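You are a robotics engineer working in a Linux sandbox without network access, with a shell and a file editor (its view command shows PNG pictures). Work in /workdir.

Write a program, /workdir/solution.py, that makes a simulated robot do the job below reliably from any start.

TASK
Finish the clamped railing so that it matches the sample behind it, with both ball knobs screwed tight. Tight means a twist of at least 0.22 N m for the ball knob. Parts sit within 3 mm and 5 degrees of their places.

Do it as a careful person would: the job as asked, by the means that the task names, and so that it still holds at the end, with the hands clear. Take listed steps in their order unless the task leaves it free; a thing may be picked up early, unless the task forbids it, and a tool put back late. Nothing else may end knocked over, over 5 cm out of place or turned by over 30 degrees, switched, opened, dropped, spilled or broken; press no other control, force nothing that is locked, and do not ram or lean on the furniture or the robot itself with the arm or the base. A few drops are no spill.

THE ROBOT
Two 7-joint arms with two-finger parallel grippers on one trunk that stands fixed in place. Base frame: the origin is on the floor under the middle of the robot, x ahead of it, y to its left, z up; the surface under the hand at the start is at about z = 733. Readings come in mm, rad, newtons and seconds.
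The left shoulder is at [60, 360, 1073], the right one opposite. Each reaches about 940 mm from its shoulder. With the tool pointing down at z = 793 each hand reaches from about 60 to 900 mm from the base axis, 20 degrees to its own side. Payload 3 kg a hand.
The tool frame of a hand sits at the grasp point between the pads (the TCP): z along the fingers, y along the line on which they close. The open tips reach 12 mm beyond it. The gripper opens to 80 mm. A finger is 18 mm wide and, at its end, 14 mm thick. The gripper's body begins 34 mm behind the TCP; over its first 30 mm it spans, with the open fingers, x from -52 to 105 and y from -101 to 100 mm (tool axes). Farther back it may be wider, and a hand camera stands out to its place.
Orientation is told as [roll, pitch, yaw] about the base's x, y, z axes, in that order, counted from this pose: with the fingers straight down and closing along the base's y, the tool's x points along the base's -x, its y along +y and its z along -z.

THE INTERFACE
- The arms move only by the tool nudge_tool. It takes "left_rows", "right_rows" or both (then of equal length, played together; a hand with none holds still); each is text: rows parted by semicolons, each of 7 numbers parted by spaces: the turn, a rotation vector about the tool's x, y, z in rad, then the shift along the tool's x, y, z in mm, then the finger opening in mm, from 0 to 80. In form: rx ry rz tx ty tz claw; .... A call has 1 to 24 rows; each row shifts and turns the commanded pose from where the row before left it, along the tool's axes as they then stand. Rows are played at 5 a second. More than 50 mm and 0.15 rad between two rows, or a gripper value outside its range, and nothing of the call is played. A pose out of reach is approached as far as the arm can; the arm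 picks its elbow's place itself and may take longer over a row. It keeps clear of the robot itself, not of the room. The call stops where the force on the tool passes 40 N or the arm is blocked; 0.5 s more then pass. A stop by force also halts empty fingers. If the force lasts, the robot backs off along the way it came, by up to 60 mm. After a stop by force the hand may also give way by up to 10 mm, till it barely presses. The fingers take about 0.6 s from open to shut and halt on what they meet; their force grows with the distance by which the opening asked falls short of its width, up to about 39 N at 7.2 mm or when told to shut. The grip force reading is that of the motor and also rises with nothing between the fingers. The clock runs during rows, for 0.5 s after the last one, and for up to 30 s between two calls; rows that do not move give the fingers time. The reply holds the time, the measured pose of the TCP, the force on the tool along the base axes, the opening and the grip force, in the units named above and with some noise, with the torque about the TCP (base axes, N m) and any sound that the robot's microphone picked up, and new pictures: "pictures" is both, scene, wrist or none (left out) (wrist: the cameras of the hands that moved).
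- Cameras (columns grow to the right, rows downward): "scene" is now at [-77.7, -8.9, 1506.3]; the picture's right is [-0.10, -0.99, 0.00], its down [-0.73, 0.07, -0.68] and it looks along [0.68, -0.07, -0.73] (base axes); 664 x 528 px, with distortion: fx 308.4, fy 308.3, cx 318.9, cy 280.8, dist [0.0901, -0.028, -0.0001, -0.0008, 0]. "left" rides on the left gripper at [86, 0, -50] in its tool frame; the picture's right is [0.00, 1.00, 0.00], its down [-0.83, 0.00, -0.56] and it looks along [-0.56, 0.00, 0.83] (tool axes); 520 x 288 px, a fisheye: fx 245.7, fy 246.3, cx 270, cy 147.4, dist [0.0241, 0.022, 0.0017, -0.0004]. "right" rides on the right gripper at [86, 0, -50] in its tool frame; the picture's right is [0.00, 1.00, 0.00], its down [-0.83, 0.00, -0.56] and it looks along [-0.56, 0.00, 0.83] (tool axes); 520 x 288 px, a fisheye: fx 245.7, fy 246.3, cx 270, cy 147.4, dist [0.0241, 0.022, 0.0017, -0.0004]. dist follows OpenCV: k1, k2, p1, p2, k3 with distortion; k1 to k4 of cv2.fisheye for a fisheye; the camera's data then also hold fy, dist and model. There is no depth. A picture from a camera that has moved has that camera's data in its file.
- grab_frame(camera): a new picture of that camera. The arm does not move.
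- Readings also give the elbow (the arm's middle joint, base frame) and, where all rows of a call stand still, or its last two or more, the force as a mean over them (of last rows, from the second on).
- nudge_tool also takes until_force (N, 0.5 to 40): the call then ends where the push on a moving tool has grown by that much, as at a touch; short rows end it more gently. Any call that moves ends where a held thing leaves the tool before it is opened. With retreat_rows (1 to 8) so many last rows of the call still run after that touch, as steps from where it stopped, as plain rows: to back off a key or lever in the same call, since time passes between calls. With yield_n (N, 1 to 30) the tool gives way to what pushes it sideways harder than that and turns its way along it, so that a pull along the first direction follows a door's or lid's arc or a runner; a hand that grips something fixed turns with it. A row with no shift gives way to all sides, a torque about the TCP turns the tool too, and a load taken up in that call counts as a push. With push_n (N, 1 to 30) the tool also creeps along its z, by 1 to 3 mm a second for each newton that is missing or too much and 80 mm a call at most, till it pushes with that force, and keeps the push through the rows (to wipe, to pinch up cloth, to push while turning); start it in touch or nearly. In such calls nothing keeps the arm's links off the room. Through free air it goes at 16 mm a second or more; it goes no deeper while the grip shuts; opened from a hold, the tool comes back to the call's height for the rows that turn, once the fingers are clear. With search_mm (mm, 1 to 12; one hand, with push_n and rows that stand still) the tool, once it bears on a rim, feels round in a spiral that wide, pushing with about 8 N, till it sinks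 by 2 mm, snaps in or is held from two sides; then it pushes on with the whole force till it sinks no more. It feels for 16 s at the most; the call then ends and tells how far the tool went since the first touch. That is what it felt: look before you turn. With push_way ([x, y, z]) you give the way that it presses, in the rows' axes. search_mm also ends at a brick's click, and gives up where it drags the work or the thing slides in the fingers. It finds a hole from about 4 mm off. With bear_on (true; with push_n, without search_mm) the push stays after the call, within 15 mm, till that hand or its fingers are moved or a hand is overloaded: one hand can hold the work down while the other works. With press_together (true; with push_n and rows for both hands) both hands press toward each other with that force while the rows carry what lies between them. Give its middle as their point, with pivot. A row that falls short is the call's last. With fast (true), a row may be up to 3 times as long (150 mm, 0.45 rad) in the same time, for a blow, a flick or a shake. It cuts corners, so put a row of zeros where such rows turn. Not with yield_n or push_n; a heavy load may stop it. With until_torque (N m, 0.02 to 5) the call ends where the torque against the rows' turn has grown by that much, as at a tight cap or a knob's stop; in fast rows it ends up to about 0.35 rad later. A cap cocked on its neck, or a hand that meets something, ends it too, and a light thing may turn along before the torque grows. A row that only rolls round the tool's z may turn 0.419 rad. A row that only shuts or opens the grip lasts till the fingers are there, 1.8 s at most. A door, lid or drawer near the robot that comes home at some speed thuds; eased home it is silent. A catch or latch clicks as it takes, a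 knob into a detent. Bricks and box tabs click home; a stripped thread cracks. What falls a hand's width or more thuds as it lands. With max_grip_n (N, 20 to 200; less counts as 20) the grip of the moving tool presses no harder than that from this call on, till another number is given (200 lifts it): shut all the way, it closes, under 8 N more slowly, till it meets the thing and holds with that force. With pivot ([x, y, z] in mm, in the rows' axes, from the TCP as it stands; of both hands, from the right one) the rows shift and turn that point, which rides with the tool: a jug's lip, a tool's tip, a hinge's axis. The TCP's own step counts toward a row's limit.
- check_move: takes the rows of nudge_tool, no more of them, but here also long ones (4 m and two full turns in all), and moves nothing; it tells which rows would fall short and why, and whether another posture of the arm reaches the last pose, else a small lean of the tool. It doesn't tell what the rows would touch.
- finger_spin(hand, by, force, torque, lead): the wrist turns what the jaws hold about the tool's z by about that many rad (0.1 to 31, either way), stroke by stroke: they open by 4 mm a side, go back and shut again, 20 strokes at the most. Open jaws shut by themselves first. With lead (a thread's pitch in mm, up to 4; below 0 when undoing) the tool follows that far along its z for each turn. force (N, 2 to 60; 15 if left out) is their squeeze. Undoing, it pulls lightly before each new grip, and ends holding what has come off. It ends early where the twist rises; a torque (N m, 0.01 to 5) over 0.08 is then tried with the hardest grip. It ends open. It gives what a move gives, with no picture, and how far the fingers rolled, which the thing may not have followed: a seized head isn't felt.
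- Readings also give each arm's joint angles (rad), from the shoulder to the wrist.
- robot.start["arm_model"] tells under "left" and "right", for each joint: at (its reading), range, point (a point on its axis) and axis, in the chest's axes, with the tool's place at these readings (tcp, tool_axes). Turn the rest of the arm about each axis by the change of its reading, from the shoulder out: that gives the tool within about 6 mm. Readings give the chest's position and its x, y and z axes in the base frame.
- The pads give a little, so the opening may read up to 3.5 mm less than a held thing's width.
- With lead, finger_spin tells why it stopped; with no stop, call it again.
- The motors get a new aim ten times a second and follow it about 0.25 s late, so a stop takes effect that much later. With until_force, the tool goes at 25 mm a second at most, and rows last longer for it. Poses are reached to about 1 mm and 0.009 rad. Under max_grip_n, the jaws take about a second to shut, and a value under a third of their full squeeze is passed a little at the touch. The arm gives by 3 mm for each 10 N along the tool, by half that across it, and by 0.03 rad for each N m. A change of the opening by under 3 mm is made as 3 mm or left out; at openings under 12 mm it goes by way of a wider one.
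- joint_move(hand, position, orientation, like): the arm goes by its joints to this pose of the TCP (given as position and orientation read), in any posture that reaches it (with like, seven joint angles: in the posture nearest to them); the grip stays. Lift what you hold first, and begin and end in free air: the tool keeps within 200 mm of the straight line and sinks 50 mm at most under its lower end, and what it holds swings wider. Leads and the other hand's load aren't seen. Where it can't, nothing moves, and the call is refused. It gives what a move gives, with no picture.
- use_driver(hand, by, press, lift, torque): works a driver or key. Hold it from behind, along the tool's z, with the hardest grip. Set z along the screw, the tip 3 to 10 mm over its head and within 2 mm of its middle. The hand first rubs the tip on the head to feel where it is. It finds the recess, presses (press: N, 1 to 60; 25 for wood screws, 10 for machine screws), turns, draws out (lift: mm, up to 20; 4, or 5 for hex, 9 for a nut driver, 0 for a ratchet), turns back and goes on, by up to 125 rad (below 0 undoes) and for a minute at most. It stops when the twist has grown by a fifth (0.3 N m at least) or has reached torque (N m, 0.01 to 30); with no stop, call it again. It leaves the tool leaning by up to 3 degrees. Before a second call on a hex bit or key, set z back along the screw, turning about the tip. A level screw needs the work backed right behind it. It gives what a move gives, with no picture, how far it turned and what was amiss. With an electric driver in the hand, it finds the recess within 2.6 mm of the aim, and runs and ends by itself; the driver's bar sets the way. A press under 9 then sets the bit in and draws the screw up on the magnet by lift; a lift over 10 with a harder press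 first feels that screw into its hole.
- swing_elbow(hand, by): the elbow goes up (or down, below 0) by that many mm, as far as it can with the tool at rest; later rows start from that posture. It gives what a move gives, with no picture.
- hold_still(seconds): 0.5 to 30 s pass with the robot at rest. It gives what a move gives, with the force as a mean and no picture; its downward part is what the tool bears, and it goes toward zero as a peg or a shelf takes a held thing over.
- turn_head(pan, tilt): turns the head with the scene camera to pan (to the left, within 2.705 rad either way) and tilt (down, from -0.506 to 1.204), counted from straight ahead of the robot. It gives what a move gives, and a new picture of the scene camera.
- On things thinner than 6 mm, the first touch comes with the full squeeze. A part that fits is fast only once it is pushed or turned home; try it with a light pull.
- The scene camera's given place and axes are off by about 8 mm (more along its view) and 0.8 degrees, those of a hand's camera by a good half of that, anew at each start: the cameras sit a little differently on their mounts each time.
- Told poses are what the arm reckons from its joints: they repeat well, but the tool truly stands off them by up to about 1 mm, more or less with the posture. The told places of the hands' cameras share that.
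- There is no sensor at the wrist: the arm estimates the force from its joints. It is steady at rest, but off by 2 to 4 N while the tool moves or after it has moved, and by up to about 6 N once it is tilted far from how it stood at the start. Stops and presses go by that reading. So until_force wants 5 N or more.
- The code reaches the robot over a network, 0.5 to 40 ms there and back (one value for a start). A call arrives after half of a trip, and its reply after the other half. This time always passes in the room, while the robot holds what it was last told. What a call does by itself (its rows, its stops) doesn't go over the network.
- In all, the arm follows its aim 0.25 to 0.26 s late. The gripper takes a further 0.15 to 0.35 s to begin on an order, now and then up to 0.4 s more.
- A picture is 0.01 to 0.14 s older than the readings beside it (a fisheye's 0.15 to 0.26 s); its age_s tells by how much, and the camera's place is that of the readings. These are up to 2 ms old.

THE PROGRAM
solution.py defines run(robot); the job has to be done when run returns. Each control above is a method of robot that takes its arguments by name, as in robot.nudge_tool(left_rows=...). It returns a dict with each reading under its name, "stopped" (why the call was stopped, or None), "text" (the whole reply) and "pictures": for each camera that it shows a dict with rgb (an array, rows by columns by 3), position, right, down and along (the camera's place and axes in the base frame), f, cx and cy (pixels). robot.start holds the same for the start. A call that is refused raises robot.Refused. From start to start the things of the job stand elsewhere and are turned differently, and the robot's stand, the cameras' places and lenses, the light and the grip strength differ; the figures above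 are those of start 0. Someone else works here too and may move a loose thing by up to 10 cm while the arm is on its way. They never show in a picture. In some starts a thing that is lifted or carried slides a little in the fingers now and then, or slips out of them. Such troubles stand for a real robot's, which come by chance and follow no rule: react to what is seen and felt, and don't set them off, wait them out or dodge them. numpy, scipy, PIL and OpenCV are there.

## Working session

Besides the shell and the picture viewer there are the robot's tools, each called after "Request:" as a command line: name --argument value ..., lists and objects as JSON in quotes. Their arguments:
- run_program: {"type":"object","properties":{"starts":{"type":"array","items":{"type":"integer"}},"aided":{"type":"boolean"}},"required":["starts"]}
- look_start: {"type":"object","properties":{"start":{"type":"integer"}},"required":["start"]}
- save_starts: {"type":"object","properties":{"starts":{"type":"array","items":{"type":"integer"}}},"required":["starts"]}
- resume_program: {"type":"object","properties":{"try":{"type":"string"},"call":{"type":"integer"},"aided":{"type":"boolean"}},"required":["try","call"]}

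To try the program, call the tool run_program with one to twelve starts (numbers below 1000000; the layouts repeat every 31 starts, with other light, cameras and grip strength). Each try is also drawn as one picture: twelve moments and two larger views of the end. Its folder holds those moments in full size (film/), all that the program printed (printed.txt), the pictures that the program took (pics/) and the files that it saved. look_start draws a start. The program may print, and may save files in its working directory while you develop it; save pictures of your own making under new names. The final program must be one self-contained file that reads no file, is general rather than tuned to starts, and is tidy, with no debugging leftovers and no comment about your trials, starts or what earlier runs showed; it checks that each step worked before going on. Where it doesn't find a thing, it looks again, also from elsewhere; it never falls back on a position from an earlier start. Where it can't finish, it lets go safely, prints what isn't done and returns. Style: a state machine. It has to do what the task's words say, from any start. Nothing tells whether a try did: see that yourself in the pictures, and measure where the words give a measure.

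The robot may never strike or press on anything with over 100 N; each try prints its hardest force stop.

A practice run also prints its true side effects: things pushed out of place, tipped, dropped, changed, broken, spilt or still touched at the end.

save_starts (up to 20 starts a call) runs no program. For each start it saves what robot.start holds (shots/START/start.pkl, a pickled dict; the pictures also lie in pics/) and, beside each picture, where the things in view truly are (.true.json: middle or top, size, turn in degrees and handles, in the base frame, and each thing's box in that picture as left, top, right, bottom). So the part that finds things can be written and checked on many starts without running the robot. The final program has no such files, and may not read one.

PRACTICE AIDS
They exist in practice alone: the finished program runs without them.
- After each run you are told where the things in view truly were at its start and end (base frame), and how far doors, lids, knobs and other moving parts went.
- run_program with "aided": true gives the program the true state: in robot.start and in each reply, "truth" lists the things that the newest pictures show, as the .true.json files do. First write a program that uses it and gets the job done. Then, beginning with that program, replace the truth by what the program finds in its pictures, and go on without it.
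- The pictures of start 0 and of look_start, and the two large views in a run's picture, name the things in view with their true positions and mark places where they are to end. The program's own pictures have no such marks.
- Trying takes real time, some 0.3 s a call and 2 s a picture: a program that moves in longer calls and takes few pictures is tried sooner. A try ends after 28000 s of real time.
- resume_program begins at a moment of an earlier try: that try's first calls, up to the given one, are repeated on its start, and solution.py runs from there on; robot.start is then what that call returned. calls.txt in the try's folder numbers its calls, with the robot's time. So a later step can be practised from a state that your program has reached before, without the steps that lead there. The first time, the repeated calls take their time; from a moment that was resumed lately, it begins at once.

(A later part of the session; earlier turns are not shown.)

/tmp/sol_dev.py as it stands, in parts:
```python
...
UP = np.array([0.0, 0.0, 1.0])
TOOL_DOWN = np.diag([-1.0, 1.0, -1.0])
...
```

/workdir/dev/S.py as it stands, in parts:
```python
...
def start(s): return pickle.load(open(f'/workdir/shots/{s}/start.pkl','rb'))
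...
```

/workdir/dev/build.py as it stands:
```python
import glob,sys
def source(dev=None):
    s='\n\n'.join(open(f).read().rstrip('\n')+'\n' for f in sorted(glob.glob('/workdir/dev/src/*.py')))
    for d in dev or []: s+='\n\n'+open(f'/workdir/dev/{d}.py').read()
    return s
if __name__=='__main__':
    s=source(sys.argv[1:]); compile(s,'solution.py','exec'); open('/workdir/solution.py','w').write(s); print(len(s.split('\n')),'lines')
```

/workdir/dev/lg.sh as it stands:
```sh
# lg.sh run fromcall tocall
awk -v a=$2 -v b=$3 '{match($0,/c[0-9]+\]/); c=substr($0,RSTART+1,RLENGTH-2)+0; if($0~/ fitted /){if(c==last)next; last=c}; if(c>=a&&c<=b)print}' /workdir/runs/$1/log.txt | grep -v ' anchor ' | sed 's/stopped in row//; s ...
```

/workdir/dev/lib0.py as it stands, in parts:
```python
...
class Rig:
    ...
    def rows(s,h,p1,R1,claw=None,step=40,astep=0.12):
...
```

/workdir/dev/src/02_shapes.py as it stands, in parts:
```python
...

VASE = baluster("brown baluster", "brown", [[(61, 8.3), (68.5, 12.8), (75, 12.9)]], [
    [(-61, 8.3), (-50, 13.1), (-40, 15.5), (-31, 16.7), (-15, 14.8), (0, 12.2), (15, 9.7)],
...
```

View /workdir/dev/a.png

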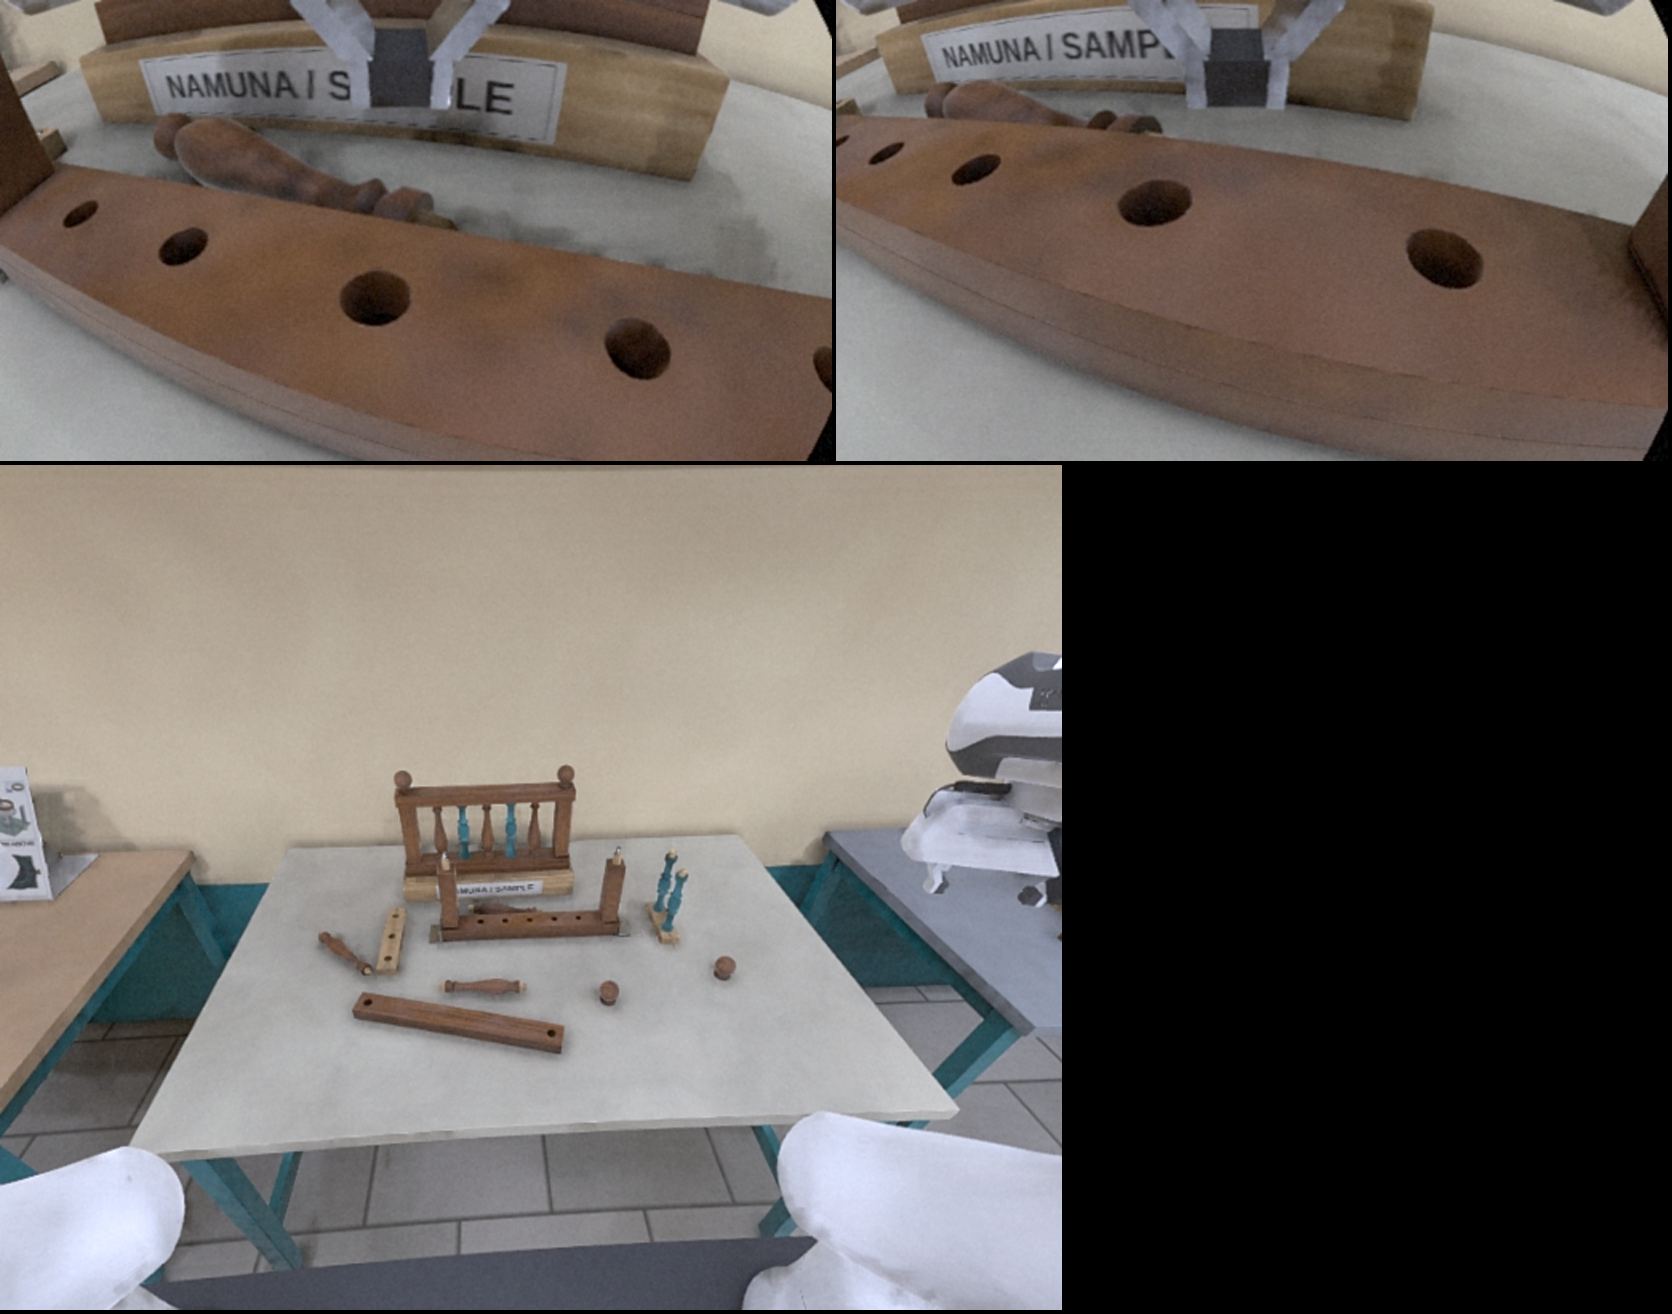

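```bash
cd /workdir/dev; cat > tail_probe.py <<'E'
np.set_printoptions(suppress=True,linewidth=200,precision=2)
def run(robot):
    def n(rows,**k):
        r=robot.nudge_tool(right_rows=rows,**k); print(rows[:40],r['stopped'],np.array(r['right_position']),np.array(r['right_contact_force']),np.array(r['right_wrist_torque']),np.array(r['right_joint angles'])); return r
    r=robot.hold_still(seconds=1); print(np.array(r['right_position']),np.array(r['right_contact_force']),np.array(r['right_wrist_torque']))
    robot.grab_frame(camera='scene')
    R=Rotation.from_euler("xyz",r['right_orientation']).as_matrix()@TOOL_DOWN
    up=R.T@UP
    for i in range(14):
        r=n('0 0 0 %f %f %f 0; 0 0 0 0 0 0 0; 0 0 0 0 0 0 0; 0 0 0 0 0 0 0'%tuple(up*(3 if i<8 else 8)))
    robot.grab_frame(camera='scene')
E
python3 build.py tail_probe; python3 - <<'E'
import pickle,numpy as np
st=pickle.load(open('/workdir/shots/25/start.pkl','rb')); print(np.array(st['arm_model']['right']['range']))
E
```

```text
2191 lines
[[-2.86234  2.86234]
 [-1.72788  1.72788]
 [-2.86234  2.86234]
 [ 0.10472  3.03687]
 [-2.86234  2.86234]
 [-0.57596  3.12414]
 [-3.64774  2.07694]]
```

Request:
resume_program --try "021_start25" --call 69 --aided true

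```text
start 25: the program ran to its end; ended at 201 s after 17 calls; force stops 0; side effects: none; picture: runs/022_start25/film.png
truly, at the start (base frame, mm): brown vase baluster middle [728.0, 306.0, 749.0], turned -48.0 degrees; teal bobbin baluster middle [760.0, -410.0, 828.0], turned -90.0 degrees; brown vase baluster middle [613.0, 11.0, 749.0], turned 174.0 degrees; teal bobbin baluster middle [830.0, -410.0, 828.0], turned -90.0 degrees; brown vase baluster middle [855.0, -22.0, 749.0], turned -12.0 degrees; top rail middle [699.0, -35.0, 746.0], turned -95.0 degrees; ball knob middle [577.0, -239.0, 757.0], turned -112.0 degrees; ball knob middle [632.0, -490.0, 757.0], turned -128.0 degrees
truly, at the end (base frame, mm): brown vase baluster middle [728.0, 306.0, 749.0], turned -48.0 degrees; teal bobbin baluster middle [760.0, -410.0, 828.0], turned -90.0 degrees; brown vase baluster middle [613.0, 11.0, 749.0], turned 174.0 degrees; teal bobbin baluster middle [830.0, -410.0, 828.0], turned -90.0 degrees; brown vase baluster middle [852.0, -47.0, 749.0], turned -7.0 degrees; top rail middle [530.0, 59.0, 746.0], turned -105.0 degrees; ball knob middle [577.0, -239.0, 757.0], turned -112.0 degrees; ball knob middle [632.0, -490.0, 757.0], turned -128.0 degrees; finished railing sample middle [967.0, -11.0, 892.0], turned -88.0 degrees
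[ 837.7 -157.9  770.4] [ 3.4  9.6 -2.2] [-0.8   0.29  0.06]
0 0 0 -0.762541 0.069629 -2.900635 0; 0  None [ 837.6 -157.8  771.9] [ 2.9 10.  -4.6] [-0.65  0.23 -0.03] [ 0.07  1.14  0.26  1.15 -0.29  0.62  0.07]
0 0 0 -0.762541 0.069629 -2.900635 0; 0  None [ 837.1 -157.6  774.2] [ 0.8 10.4 -5. ] [-0.57 -0.05 -0.05] [ 0.07  1.13  0.26  1.16 -0.29  0.62  0.07]
0 0 0 -0.762541 0.069629 -2.900635 0; 0  None [ 836.9 -157.9  777.6] [ 2.4 11.1 -5. ] [-0.62  0.06 -0.05] [ 0.07  1.13  0.26  1.17 -0.29  0.62  0.07]
0 0 0 -0.762541 0.069629 -2.900635 0; 0  None [ 837.3 -157.8  780.4] [ 1.9 11.1 -4.7] [-0.62  0.05 -0.12] [ 0.07  1.12  0.26  1.17 -0.29  0.62  0.07]
0 0 0 -0.762541 0.069629 -2.900635 0; 0  None [ 836.9 -157.7  783.7] [ 2.3 11.5 -5.1] [-0.61  0.06 -0.06] [ 0.07  1.11  0.26  1.18 -0.29  0.62  0.07]
0 0 0 -0.762541 0.069629 -2.900635 0; 0  None [ 836.9 -157.6  786.2] [ 2.9 10.2 -3.8] [-0.49  0.12 -0.09] [ 0.07  1.1   0.26  1.18 -0.29  0.63  0.07]
0 0 0 -0.762541 0.069629 -2.900635 0; 0  None [ 837.1 -157.8  789.4] [ 1.1 10.6 -3.7] [-0.65 -0.02 -0.12] [ 0.07  1.1   0.26  1.19 -0.29  0.63  0.07]
0 0 0 -0.762541 0.069629 -2.900635 0; 0  None [ 837.  -157.8  792.1] [ 2.3  9.7 -5.4] [-0.48 -0.01 -0.02] [ 0.07  1.09  0.26  1.19 -0.29  0.63  0.07]
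0 0 0 -2.033442 0.185676 -7.735027 0; 0  None [ 837.4 -157.7  800.8] [ 0.4  9.  -3.7] [-0.48 -0.12 -0.08] [ 0.07  1.07  0.26  1.2  -0.29  0.64  0.07]
0 0 0 -2.033442 0.185676 -7.735027 0; 0  None [ 837.  -157.8  808.1] [ 2.1 11.8 -2.5] [-0.64  0.07 -0.23] [ 0.07  1.06  0.27  1.21 -0.29  0.65  0.07]
0 0 0 -2.033442 0.185676 -7.735027 0; 0  None [ 837.6 -160.6  819.3] [ 2.8  6.7 -0.8] [-0.59  0.31 -0.04] [ 0.06  1.04  0.27  1.21 -0.28  0.67  0.07]
0 0 0 -2.033442 0.185676 -7.735027 0; 0  None [ 837.9 -163.3  827.8] [-0.9  0.7  1.4] [-0.07 -0.04 -0.12] [ 0.04  1.02  0.28  1.24 -0.28  0.65  0.06]
0 0 0 -2.033442 0.185676 -7.735027 0; 0  None [ 837.6 -163.3  836. ] [-1.7  1.8  1.9] [-0.18 -0.02 -0.2 ] [ 0.04  1.    0.28  1.24 -0.27  0.66  0.06]
0 0 0 -2.033442 0.185676 -7.735027 0; 0  None [ 837.6 -163.1  843.5] [-0.5 -0.1  0.5] [-0.01  0.04 -0.13] [ 0.04  0.99  0.28  1.25 -0.27  0.67  0.06]
```

```bash
cd /workdir; ls runs/017_start31/ runs/017_start31/pics | head -60; ls dev/*.py | tr '\n' ' '
```

```text
runs/017_start31/:
calls.txt
film
film.png
pics
printed.txt
solution.py
views.pkl

runs/017_start31/pics:
000_left.json
000_left.png
000_right.json
000_right.png
000_scene.json
000_scene.png
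005_left.json
005_left.png
007_left.json
007_left.png
009_left.json
009_left.png
013_left.json
013_left.png
015_left.json
015_left.png
dev/S.py dev/build.py dev/cam0.py dev/col.py dev/col2.py dev/ed.py dev/kin0.py dev/lib0.py dev/m1.py dev/mont.py dev/t1.py dev/t10.py dev/t11.py dev/t12.py dev/t13.py dev/t14.py dev/t15.py dev/t16.py dev/t17.py dev/t18.py dev/t19.py dev/t2.py dev/t20.py dev/t21.py dev/t22.py dev/t23.py dev/t24.py dev/t25.py dev/t26.py dev/t27.py dev/t28.py dev/t29.py dev/t3.py dev/t30.py dev/t31.py dev/t32.py dev/t33.py dev/t34.py dev/t35.py dev/t36.py dev/t37.py dev/t38.py dev/t39.py dev/t4.py dev/t40.py dev/t5.py dev/t6.py dev/t7.py dev/t8.py dev/t9.py dev/tail_collect.py dev/tail_drag.py dev/tail_hand.py dev/tail_log.py dev/tail_probe.py dev/tail_survey.py dev/tile.py 
```

```bash
cd /workdir/dev; cat tail_hand.py; ls -t t*.py | head -20 | tr '\n' ' '; grep -l "017" t*.py; python3 - <<'E'
import cv2,glob,numpy as np
fs=sorted(glob.glob('/workdir/runs/017_start31/pics/0[0-9][1-9]_left.png'))
ims=[cv2.resize(cv2.imread(f),None,fx=1.8,fy=1.8,interpolation=cv2.INTER_CUBIC)[::-1,::-1] for f in fs]
while len(ims)%2: ims.append(0*ims[0])
cv2.imwrite('a.png',np.vstack([np.hstack(ims[i:i+2]) for i in range(0,len(ims),2)]))
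E
```

```text
import pickle
def run(robot):
    rig=Rig(robot); out={'start':robot.start,'views':[]}; T=Terrain([guard((350,-800,TABLE),(1150,800,TABLE+200)),guard((850,-800,TABLE),(1150,800,TABLE+330))])
    raw=rig.view
    def view(name,picture):
        v=raw(name,picture); out['views'].append(('v',name,picture,v.robot_boxes,{k:x for k,x in rig.readings.items() if k not in('pictures','text','arm_model')})); return v
    rig.view=view
    A=rig.arms
    rig.travel('left',A['left'].poses(np.array([550,200,1130,0,0,0.])),T)
    rig.travel('right',A['right'].poses(np.array([550,-200,1150,0,0,0.])),T,opening=30)
    print(rig.travel('left',A['left'].poses(np.array([550,170,1190,-.9,0,-np.pi/2])),T)); rig.look('left')
    for c in ([550,-150,1200,0,0,0],[550,-120,1200,0,0,np.pi/2],[550,-60,1230,np.pi/2-.1,0,0],[550,-60,1230,np.pi/2-.1,0,np.pi/2]):
        print(rig.travel('right',A['right'].poses(np.array(c,float)),T)); rig.look('left')
    pickle.dump(out,open('views.pkl','wb'))
tail_probe.py t40.py tail_log.py t37.py t38.py t39.py t18.py tail_drag.py t36.py t35.py t8.py t34.py t33.py t32.py t31.py t27.py t30.py t29.py t28.py t26.py t1.py
tail_drag.py
```

View /workdir/dev/a.png

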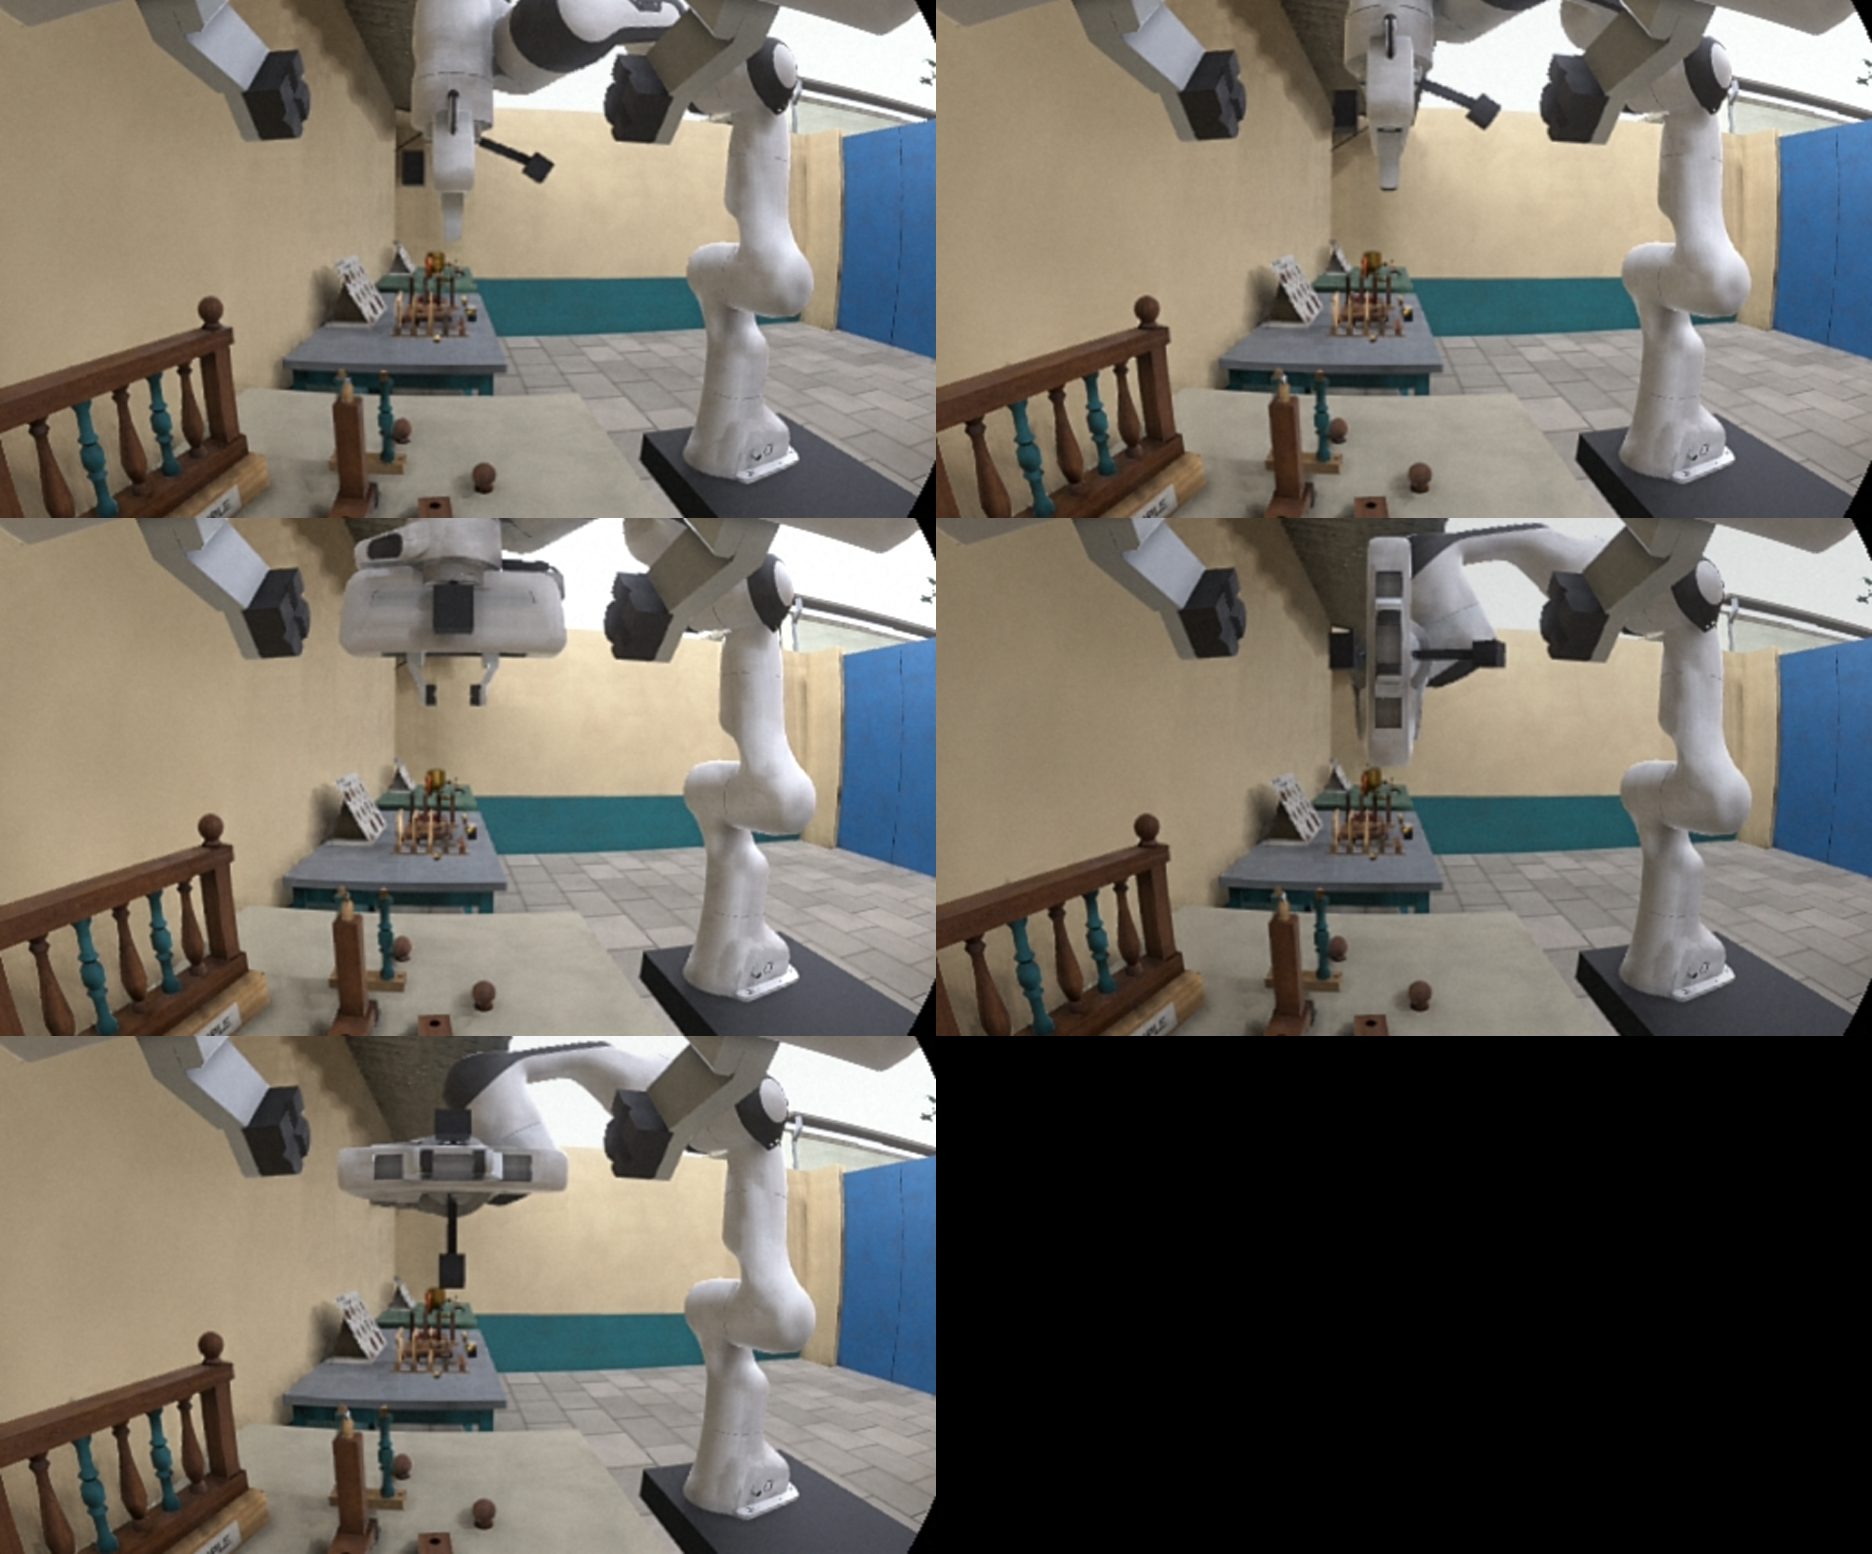

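```bash
cd /workdir/dev; export OMP_NUM_THREADS=1 OPENBLAS_NUM_THREADS=1; bash lg.sh 021_start14 222 262 190 | head -50
```

```text
[465s c224] fit#55 refit BOBBIN [77] sup 0.84 n 97 err 0.6 moved [0.7 6.5 0.1] 8.2
[465s c224] CHOOSE
[469s c227] PICK teal baluster [ 489.9 -493.7 747.1] r(71,45,t0)o50s2.3 seat 
[473s c229] fit#56 refit BOBBIN [79] sup 0.87 n 137 err 0.5 moved [ 0.6 -0.6 -0.1] 0.9
[477s c231] fit#57 refit BOBBIN [79, 80] sup 0.88 n 255 err 0.4 moved [-0.2 -0.3 0. ] 0.8
[484s c235] right {'until_force': 20} -> 3: the force on the tool passed its limit at 40 N (the readings are from after the stop) [ 568.1 -496. 773.3] F [ 0.3 -0.8 12.4] w 0.0 
[484s c235] SETBACK the teal baluster did not come up: 3: the force on the tool passed its limit at 40 N (the readings are from after the stop)
[484s c235] BACK_OFF
[493s c239] SURVEY
[527s c257] CHOOSE
[527s c258] PICK teal baluster [ 490. -494. 747.6] r(71,45,t0)o50s1.5 seat 
[533s c260] fit#58 refit BOBBIN [89] sup 0.88 n 134 err 0.5 moved [ 0.5 0.5 -0.2] 0.9
[536s c262] fit#59 refit BOBBIN [89, 90] sup 0.90 n 266 err 0.4 moved [-0.2 -0.3 0. ] 0.4
```

```bash
cd /workdir/dev; for s in 25 1 8 27; do echo "== $s"; grep -E "SHOVE|SETBACK|PICK|refit VASE" ../runs/021_start$s/log.txt | awk '/SHOVE/{p=1;n=0} /PICK/{if(p)print; p=0} p{ if($0~/refit/){n++; if(n>2)print} else print}' | sed 's/array//g; s/brown baluster //; s/   */ /g; s/fit#[0-9]* refit VASE//; s/; the commanded.*//' | cut -c1-130; done | head -130
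```

```text
== 25
[136s c61] SHOVE [855.4 -21.7 748.1] r(71,-14,t2)o0s0.4 (([ -4.2, -72.9, 0. ]), ([-10.1, -71.5, 0. ]))
[184s c72]  [28] sup 0.15 n 10 err 2.1 moved [ 6.5 22.5 -0.1] 24.1
[184s c72]  [28] sup 0.45 n 26 err 2.6 moved [-5.9 -7.8 0.1] 17.6
[184s c72]  [28] sup 0.70 n 46 err 2.4 moved [ -1.6 -18.1 -0.1] 20.4
[185s c73] SETBACK the right hand did not get there: stopped in row 3 (right hand): the force on the tool passed its limit at 69 N
[230s c96] SHOVE [852. -46.7 748.9] r(71,29,t-2)o0s-0.5 (([ -9.1, -71.4, 0. ]), ([ -9.1, -71.4, 0. ]))
[293s c108]  [39] sup 0.21 n 22 err 1.2 moved [-2.9 -4.2 0. ] 9.3
[293s c108]  [39] sup 0.30 n 26 err 1.5 moved [-0.4 8.7 0. ] 8.9
[293s c108]  [39] sup 0.77 n 62 err 0.9 moved [ 0.7 -2.2 -0. ] 2.7
[301s c112] SHOVE [852. -48.1 748.7] r(71,29,t-1)o0s-1.1 (([ 2.9, -72.9, 0. ]), ([ -3. , -72.2, 0. ]))
[358s c124]  [43] sup 0.34 n 14 err 0.8 moved [-19.8 -0.7 -0. ] 27.2
[358s c124]  [43] sup 0.37 n 10 err 1.2 moved [-16.5 2.2 -0. ] 25.6
[358s c124]  [43] sup 0.64 n 7 err 1.8 moved [-14.3 10. 0. ] 17.8
[358s c124] SETBACK the did not follow the fingertips
[404s c148] SHOVE [836.3 -58.6 748.8] r(-31,43,t-2)o0s0.3 (([ 10.7, -13.2, 0. ]), ([ 4.7, -12.6, 0. ]))
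[466s c160]  [54] sup 0.82 n 84 err 0.6 moved [-1.1 1.8 -0.2] 2.5
[475s c163] SHOVE [839.9 -68.5 748.5] r(-31,29,t-2)o0s0.6 (([ 10.7, -13.1, 0. ]), ([ 4.8, -12.5, 0. ]))
[531s c175]  [58] sup 0.89 n 130 err 0.6 moved [ 4.6 2. -0.2] 8.9
[539s c178] SHOVE [848.4 -77.8 748.5] r(-31,29,t-3)o0s0.6 (([ 6.5, -37.4, 0. ]), ([ 0.6, -36.5, 0. ]))
[596s c190]  [62] sup 0.76 n 117 err 0.6 moved [ 9.7 -0.8 -0.2] 10.1
[607s c194] SHOVE [ 858.3 -111.6 748.5] r(-31,43,t-3)o0s0.3 (([ 1.9, 11.9, 0. ]), ([ 1.9, 11.9, 0. ]))
[656s c202] SETBACK the fingertips did not find the top of the brown baluster
[705s c226] SHOVE [ 857.9 -110.9 748.7] r(71,29,t-2)o0s-0.0 (([ 1.8, 11.9, 0. ]), ([ 1.8, 11.9, 0. ]))
[768s c238]  [76] sup 0.67 n 76 err 0.7 moved [-0.1 1. 0. ] 1.3
[776s c241] SHOVE [858.4 -99. 748.4] r(71,-14,t1)o0s0.1 (([ 1.7, 11.9, 0. ]), ([ 1.7, 11.9, 0. ]))
[827s c252]  [80] sup 0.84 n 129 err 0.8 moved [-0.9 1.5 -0.1] 1.9
[834s c255] SHOVE [860.3 -86.5 748.1] r(-31,43,t-2)o0s-0.5 (([ 4.8, -49.2, 0. ]), ([ -1.1, -48.4, 0. ]))
[891s c267]  [84] sup 0.36 n 22 err 0.7 moved [-11.7 0.6 0.1] 15.0
[891s c267]  [84] sup 0.81 n 48 err 0.7 moved [-11.6 -7. 0. ] 13.9
[901s c270] SHOVE [ 848.8 -117.9 748. ] r(-31,43,t-2)o0s0.2 (([11.9, -1.8, 0. ]), ([ 5.9, -0.9, 0. ]))
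[954s c282]  [88] sup 0.87 n 91 err 0.7 moved [-6.7 1.5 -0.1] 9.5
[961s c285] SHOVE [ 847.4 -117.8 748.3] r(-31,43,t-2)o0s0.4 (([11.9, -1.5, 0. ]), ([ 6. , -0.7, 0. ]))
[1014s c297]  [92] sup 0.80 n 63 err 0.8 moved [-17.1 1.9 -0. ] 22.3
[1022s c300] SHOVE [ 835.2 -116.6 748. ] r(-31,-14,t2)o0s1.1 (([12. , -0.8, 0. ]), ([ 6. , -0.4, 0. ]))
[1075s c312]  [96] sup 0.86 n 93 err 0.5 moved [-2.1 0.8 -0.4] 3.3
[1081s c315] SHOVE [ 838.8 -116.4 747.6] r(-31,-14,t2)o0s1.0 (([12. , -0.7, 0. ]), ([ 6. , -0.4, 0. ]))
[1134s c327]  [100] sup 0.85 n 115 err 0.5 moved [-0.3 0.4 -0.1] 1.6
[1140s c329] SHOVE [ 843.8 -116.3 747.7] r(-31,29,t-2)o0s0.7 (([12. , -0.9, 0. ]), ([ 6. , -0.5, 0. ]))
[1193s c341]  [104] sup 0.82 n 120 err 0.6 moved [-0.8 -0.4 -0.2] 2.5
[1200s c344] SHOVE [ 847.9 -117.9 747.7] r(-31,43,t-2)o0s0.5 (([11.9, -1.2, 0. ]), ([ 6. , -0.6, 0. ]))
[1255s c356]  [108] sup 0.88 n 93 err 0.6 moved [-5.1 0.3 -0.2] 5.2
[1262s c359] SHOVE [ 848.3 -118. 747.8] r(-31,-14,t2)o0s1.1 (([ 9.6, -25.1, 0. ]), ([ 3.6, -24.5, 0. ]))
[1315s c370]  [112] sup 0.91 n 130 err 0.6 moved [24.3 -0.2 -0.1] 32.8
[1320s c372] SHOVE [ 876.4 -139.7 747.8] r(-31,43,t-2)o0s0.2 (([-11.8, 2.2, 0. ]), ([-5.9, 1.1, 0. ]))
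[1364s c380] SETBACK the fingertips did not find the top of the brown baluster
[1413s c404] SHOVE [ 847.9 -134.5 749.1] r(-31,29,t-2)o0s0.4 (([11.9, -1.4, 0. ]), ([ 6. , -0.7, 0. ]))
[1478s c416]  [126] sup 0.81 n 118 err 0.6 moved [ 0.3 -0.1 -0.2] 1.7
[1488s c419] SHOVE [ 853.2 -135.9 748.7] r(-31,43,t-2)o0s-0.7 (([ 6.7, 47.5, 0. ]), ([ 6.7, 47.5, 0. ]))
[1545s c431]  [130] sup 0.38 n 35 err 1.0 moved [ -5.6 -10.3 -0. ] 12.2
[1545s c431]  [130] sup 0.82 n 58 err 0.7 moved [-7.8 -5.6 0. ] 9.9
[1554s c434] SHOVE [ 849.1 -117.8 748.3] r(-31,43,t-2)o0s-0.2 (([11.9, -1.6, 0. ]), ([ 5.9, -0.8, 0. ]))
[1606s c446]  [134] sup 0.79 n 65 err 0.7 moved [-18.1 2.3 -0. ] 22.7
[1613s c449] SHOVE [ 836.3 -117. 747.9] r(-31,-14,t3)o0s1.1 (([12., -1., 0.]), ([ 6. , -0.5, 0. ]))
[1666s c461]  [138] sup 0.82 n 99 err 0.5 moved [-2.1 0.4 -0.2] 3.2
[1672s c464] SHOVE [ 840.2 -116.6 747.9] r(-31,-14,t2)o0s1.2 (([ 11., -13., 0.]), ([ 5. , -12.5, 0. ]))
[1724s c475]  [142] sup 0.83 n 107 err 0.5 moved [-2. 2.6 -0.2] 6.9
[1732s c479] SHOVE [ 843.3 -124.7 747.4] r(-31,-14,t2)o0s0.7 (([11.9, -1.5, 0. ]), ([ 6. , -0.8, 0. ]))
[1783s c490]  [146] sup 0.80 n 111 err 0.5 moved [-1. -0.1 -0.2] 1.9
[1789s c492] SHOVE [ 847.5 -125.6 747.9] r(-31,43,t-2)o0s-0.7 (([13.6, 10.2, 0. ]), ([ 7.6, 11. , 0. ]))
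[1845s c504]  [150] sup 0.09 n 6 err 1.8 moved [-11.2 5.9 0. ] 18.9
[1845s c504]  [150] sup 0.36 n 16 err 0.7 moved [-13.7 -4.2 0. ] 14.9
[1845s c504]  [150] sup 0.31 n 11 err 0.8 moved [-14.8 -3.5 -0. ] 20.0
[1845s c504] SETBACK the did not follow the fingertips
[1893s c527] SHOVE [ 831.1 -123.9 748.7] r(-31,-29,t2)o0s-0.1 (([ 1.9, 60. , 0. ]), ([ 1.9, 60. , 0. ]))
[1954s c538]  [161] sup 0.99 n 67 err 0.6 moved [-0.1 -0.9 -0.4] 3.6
[1961s c542] SHOVE [832.7 -71.4 748.1] r(-31,-14,t2)o0s0.1 (([ 13. , -95.9, 0. ]), ([ 7. , -95.9, 0. ]))
[2018s c554]  [165] sup 0.17 n 24 err 0.8 moved [3.1 5.7 0. ] 6.7
[2018s c554]  [165] sup 0.76 n 120 err 0.7 moved [ 8.3 15.7 -0.3] 18.6
[2024s c557] SHOVE [ 844.7 -104.4 747.6] r(-31,-14,t2)o0s0.9 (([ 11.8, -24.1, 0. ]), ([ 5.8, -24. , 0. ]))
[2077s c568]  [169] sup 0.82 n 111 err 0.5 moved [-0.7 0.2 -0. ] 3.0
[2083s c570] SHOVE [ 850.5 -126.8 747.6] r(-31,43,t-2)o0s0.2 (([12. , -0.3, 0. ]), ([ 6. , -0.2, 0. ]))
[2137s c582]  [173] sup 0.83 n 88 err 0.7 moved [-4.5 0. 0. ] 5.9
[2144s c585] SHOVE [ 850.5 -127.1 747.5] r(-31,43,t-3)o0s-0.6 (([12. , -0.3, 0. ]), ([ 6. , -0.1, 0. ]))
[2198s c597]  [177] sup 0.86 n 92 err 0.7 moved [-5.1 0.1 -0.1] 5.3
[2205s c600] SHOVE [ 850.8 -126.9 747.5] r(-31,-14,t3)o0s0.5 (([ 11.8, -12.2, 0. ]), ([ 5.8, -12.1, 0. ]))
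[2257s c611]  [181] sup 0.92 n 131 err 0.5 moved [ 0.5 2.5 -0.4] 3.1
[2264s c614] PICK teal baluster [ 760.5 -410.8 827.8] r(71,45,t-0)o50s2.1 
[2445s c678] SHOVE [ 857. -134.6 748.9] r(-31,29,t-2)o0s-1.1 (([-12.5, -23.7, 0. ]), ([ -6.5, -23.9, 0. ]))
[2503s c686] SETBACK the fingertips did not find the top of the brown baluster
[2550s c709] SHOVE [ 852.9 -134.3 748.7] r(-71,29,t-2)o0s-3.6 (([ 3.2, -95.9, 0. ]), ([ 3.2, -95.9, 0. ]))
[2620s c722]  [214] sup 0.83 n 130 err 0.6 moved [ 5.4 -8.3 -0.1] 15.3
[2629s c726] SHOVE [ 861. -226.3 748.5] r(-71,43,t-1)o0s-1.9 (([ 5.6, -47.7, 0. ]), ([ 5.6, -47.7, 0. ]))
[2685s c738]  [218] sup 0.84 n 107 err 0.7 moved [ 5.6 1.6 -0.1] 18.1
[2693s c741] SHOVE [ 871.4 -268.4 748.6] r(71,43,t-2)o0s-1.2 (([ -8.5, -14.7, 0. ]), ([ -2.7, -13.1, 0. ]))
[2745s c752]  [222] sup 0.10 n 12 err 3.6 moved [-17.1 7.6 0. ] 20.0
[2745s c752]  [222] sup 0.01 n 2 err 11.0 moved [-9.7 11.8 -0. ] 15.3
[2745s c752]  [222] sup 0.01 n 2 err 11.0 moved [-11.1 5.4 -0. ] 12.3
[2745s c752] SETBACK the did not follow the fingertips
[2791s c777] PICK [613. 11. 748.6] l(71,30,t0)o40s1.0 seat 
== 1
[82s c40] SHOVE [799.4 -90.3 749.4] l(-31,43,t-2)o0s0.2 (([-10.7, 5.4, 0. ]), ([-5.4, 2.7, 0. ]))
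[141s c48] SETBACK the fingertips did not find the top of the brown baluster
[188s c71] SHOVE [771.4 -78.3 749.2] r(-31,0,t1)o0s1.9 (([-22.2, 9.2, 0. ]), ([-11.1, 4.6, 0. ]))
[244s c82]  [32] sup 0.87 n 103 err 0.7 moved [-6.6 2.1 -0. ] 8.4
[250s c84] PICK [754.1 -71.9 748.2] r(-31,0,t-6)o41s1.1 
== 8
[145s c62] SHOVE [848.2 -31.8 749.2] l(-71,-29,t-1)o0s-1.0 (([11.1, 21.3, 0. ]), ([ 5.6, 10.6, 0. ]))
[189s c69] SETBACK the fingertips did not find the top of the brown baluster
[232s c91] SHOVE [852.7 -33.5 748.5] l(-71,43,t1)o0s-0.4 (([25.2, 9.1, 0. ]), ([17. , 0.4, 0. ]))
[290s c102]  [38] sup 0.84 n 131 err 0.6 moved [ -8.5 -11.9 0.1] 24.3
[296s c105] SHOVE [858.9 -45. 748.3] l(-71,-29,t-1)o0s-1.3 (([-52.8, 9.7, 0. ]), ([-45.5, 19.3, 0. ]))
[352s c117]  [42] sup 0.19 n 21 err 2.1 moved [-13.4 24.3 0. ] 30.7
[352s c117]  [42] sup 0.79 n 101 err 1.2 moved [29. -3.1 -0.2] 34.9
[357s c119] SHOVE [865. -40.2 748.1] l(-71,43,t2)o0s-0.4 (([ 6.2, 10.3, 0. ]), ([3.1, 5.1, 0. ]))
[401s c126] SETBACK the fingertips did not find the top of the brown baluster
[443s c148] SHOVE [875. -31.6 749.1] l(-71,-29,t-0)o0s-0.6 (([19.9, 13.4, 0. ]), ([10. , 6.7, 0. ]))
[504s c159]  [56] sup 0.78 n 104 err 1.0 moved [ 8.7 1.3 -0.2] 16.4
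[510s c162] SHOVE [893.5 -25.3 748.4] l(-71,-29,t-0)o0s-0.6 (([ 3.3, 33.8, 0. ]), ([-6. , 26.2, 0. ]))
[564s c174]  [60] sup 0.74 n 93 err 1.1 moved [26.9 -2.6 -0.1] 36.3
[569s c176] SHOVE [915.3 -4.4 747.9] l(-71,29,t-1)o0s-0.7 (([-27.7, 58.4, 0. ]), ([-35.9, 49.6, 0. ]))
[618s c188]  [64] sup 0.12 n 18 err 1.1 moved [-4.2 -2.6 0. ] 7.5
[618s c188]  [64] sup 0.21 n 32 err 1.1 moved [ 1.9 -6.1 -0. ] 13.5
[618s c188]  [64] sup 0.82 n 117 err 0.6 moved [ 1.1 -6.7 -0. ] 14.9
[626s c191] SHOVE [914.8 -9.4 747.9] l(-71,43,t-1)o0s-0.9 (([-54. , 80.3, 0. ]), ([-58.6, 76.3, 0. ]))
[678s c204]  [68] sup 0.07 n 9 err 1.5 moved [ 0.4 11.9 0. ] 13.6
[678s c204]  [68] sup 0.13 n 21 err 1.3 moved [5.1 2.9 0. ] 12.7
[678s c204]  [68] sup 0.81 n 127 err 0.8 moved [ 7.2 -0.2 -0.2] 16.4
[689s c208] SHOVE [922. -9.8 747.2] l(-71,43,t-2)o0s-0.9 (([-54.1, 79.3, 0. ]), ([-54.1, 79.3, 0. ]))
[736s c221]  [72] sup 0.00 n 0 err 31.6 moved [0. 0. 0.] 0.0
[736s c221]  [72] sup 0.01 n 1 err 31.6 moved [-14.2 -7.2 0. ] 16.0
[736s c221]  [72] sup 0.00 n 0 err 31.6 moved [0. 0. 0.] 0.0
[736s c221] SETBACK the did not follow the fingertips
[782s c244] SHOVE [852. -32.2 749. ] l(-31,57,t-1)o0s0.6 (([-6.4, 71.7, 0. ]), ([-6.4, 71.7, 0. ]))
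[826s c255]  [83] sup 0.24 n 22 err 1.0 moved [0.4 2.8 0. ] 4.5
[826s c255]  [83] sup 0.15 n 17 err 1.3 moved [ 1.3 -4.7 -0. ] 7.4
[826s c255]  [83] sup 0.84 n 117 err 0.8 moved [ 0.6 0. -0. ] 1.5
[831s c257] SHOVE [852. -31.2 749. ] l(-31,57,t-1)o0s-0.2 (([-6.4, 71.7, 0. ]), ([-6.4, 71.7, 0. ]))
[870s c268]  [87] sup 0.23 n 21 err 1.0 moved [-0.5 2.9 0. ] 3.0
[870s c268]  [87] sup 0.34 n 41 err 1.2 moved [ 1.3 -18.9 0. ] 19.7
```

```bash
cd /workdir/dev; export OMP_NUM_THREADS=1 OPENBLAS_NUM_THREADS=1; cat t36.py; python3 t36.py 1 8 25 27
```

```text
from S import *
from t13 import draw
ims=[]
for s in map(int,sys.argv[1:]):
    th=found(s); im=draw(th,sc=1.2); cv2.putText(im,f'{s} {place(th[0].pose)[:2].round()}',(10,20),0,.6,(0,0,0)); ims.append(im)
sheet(ims)
```

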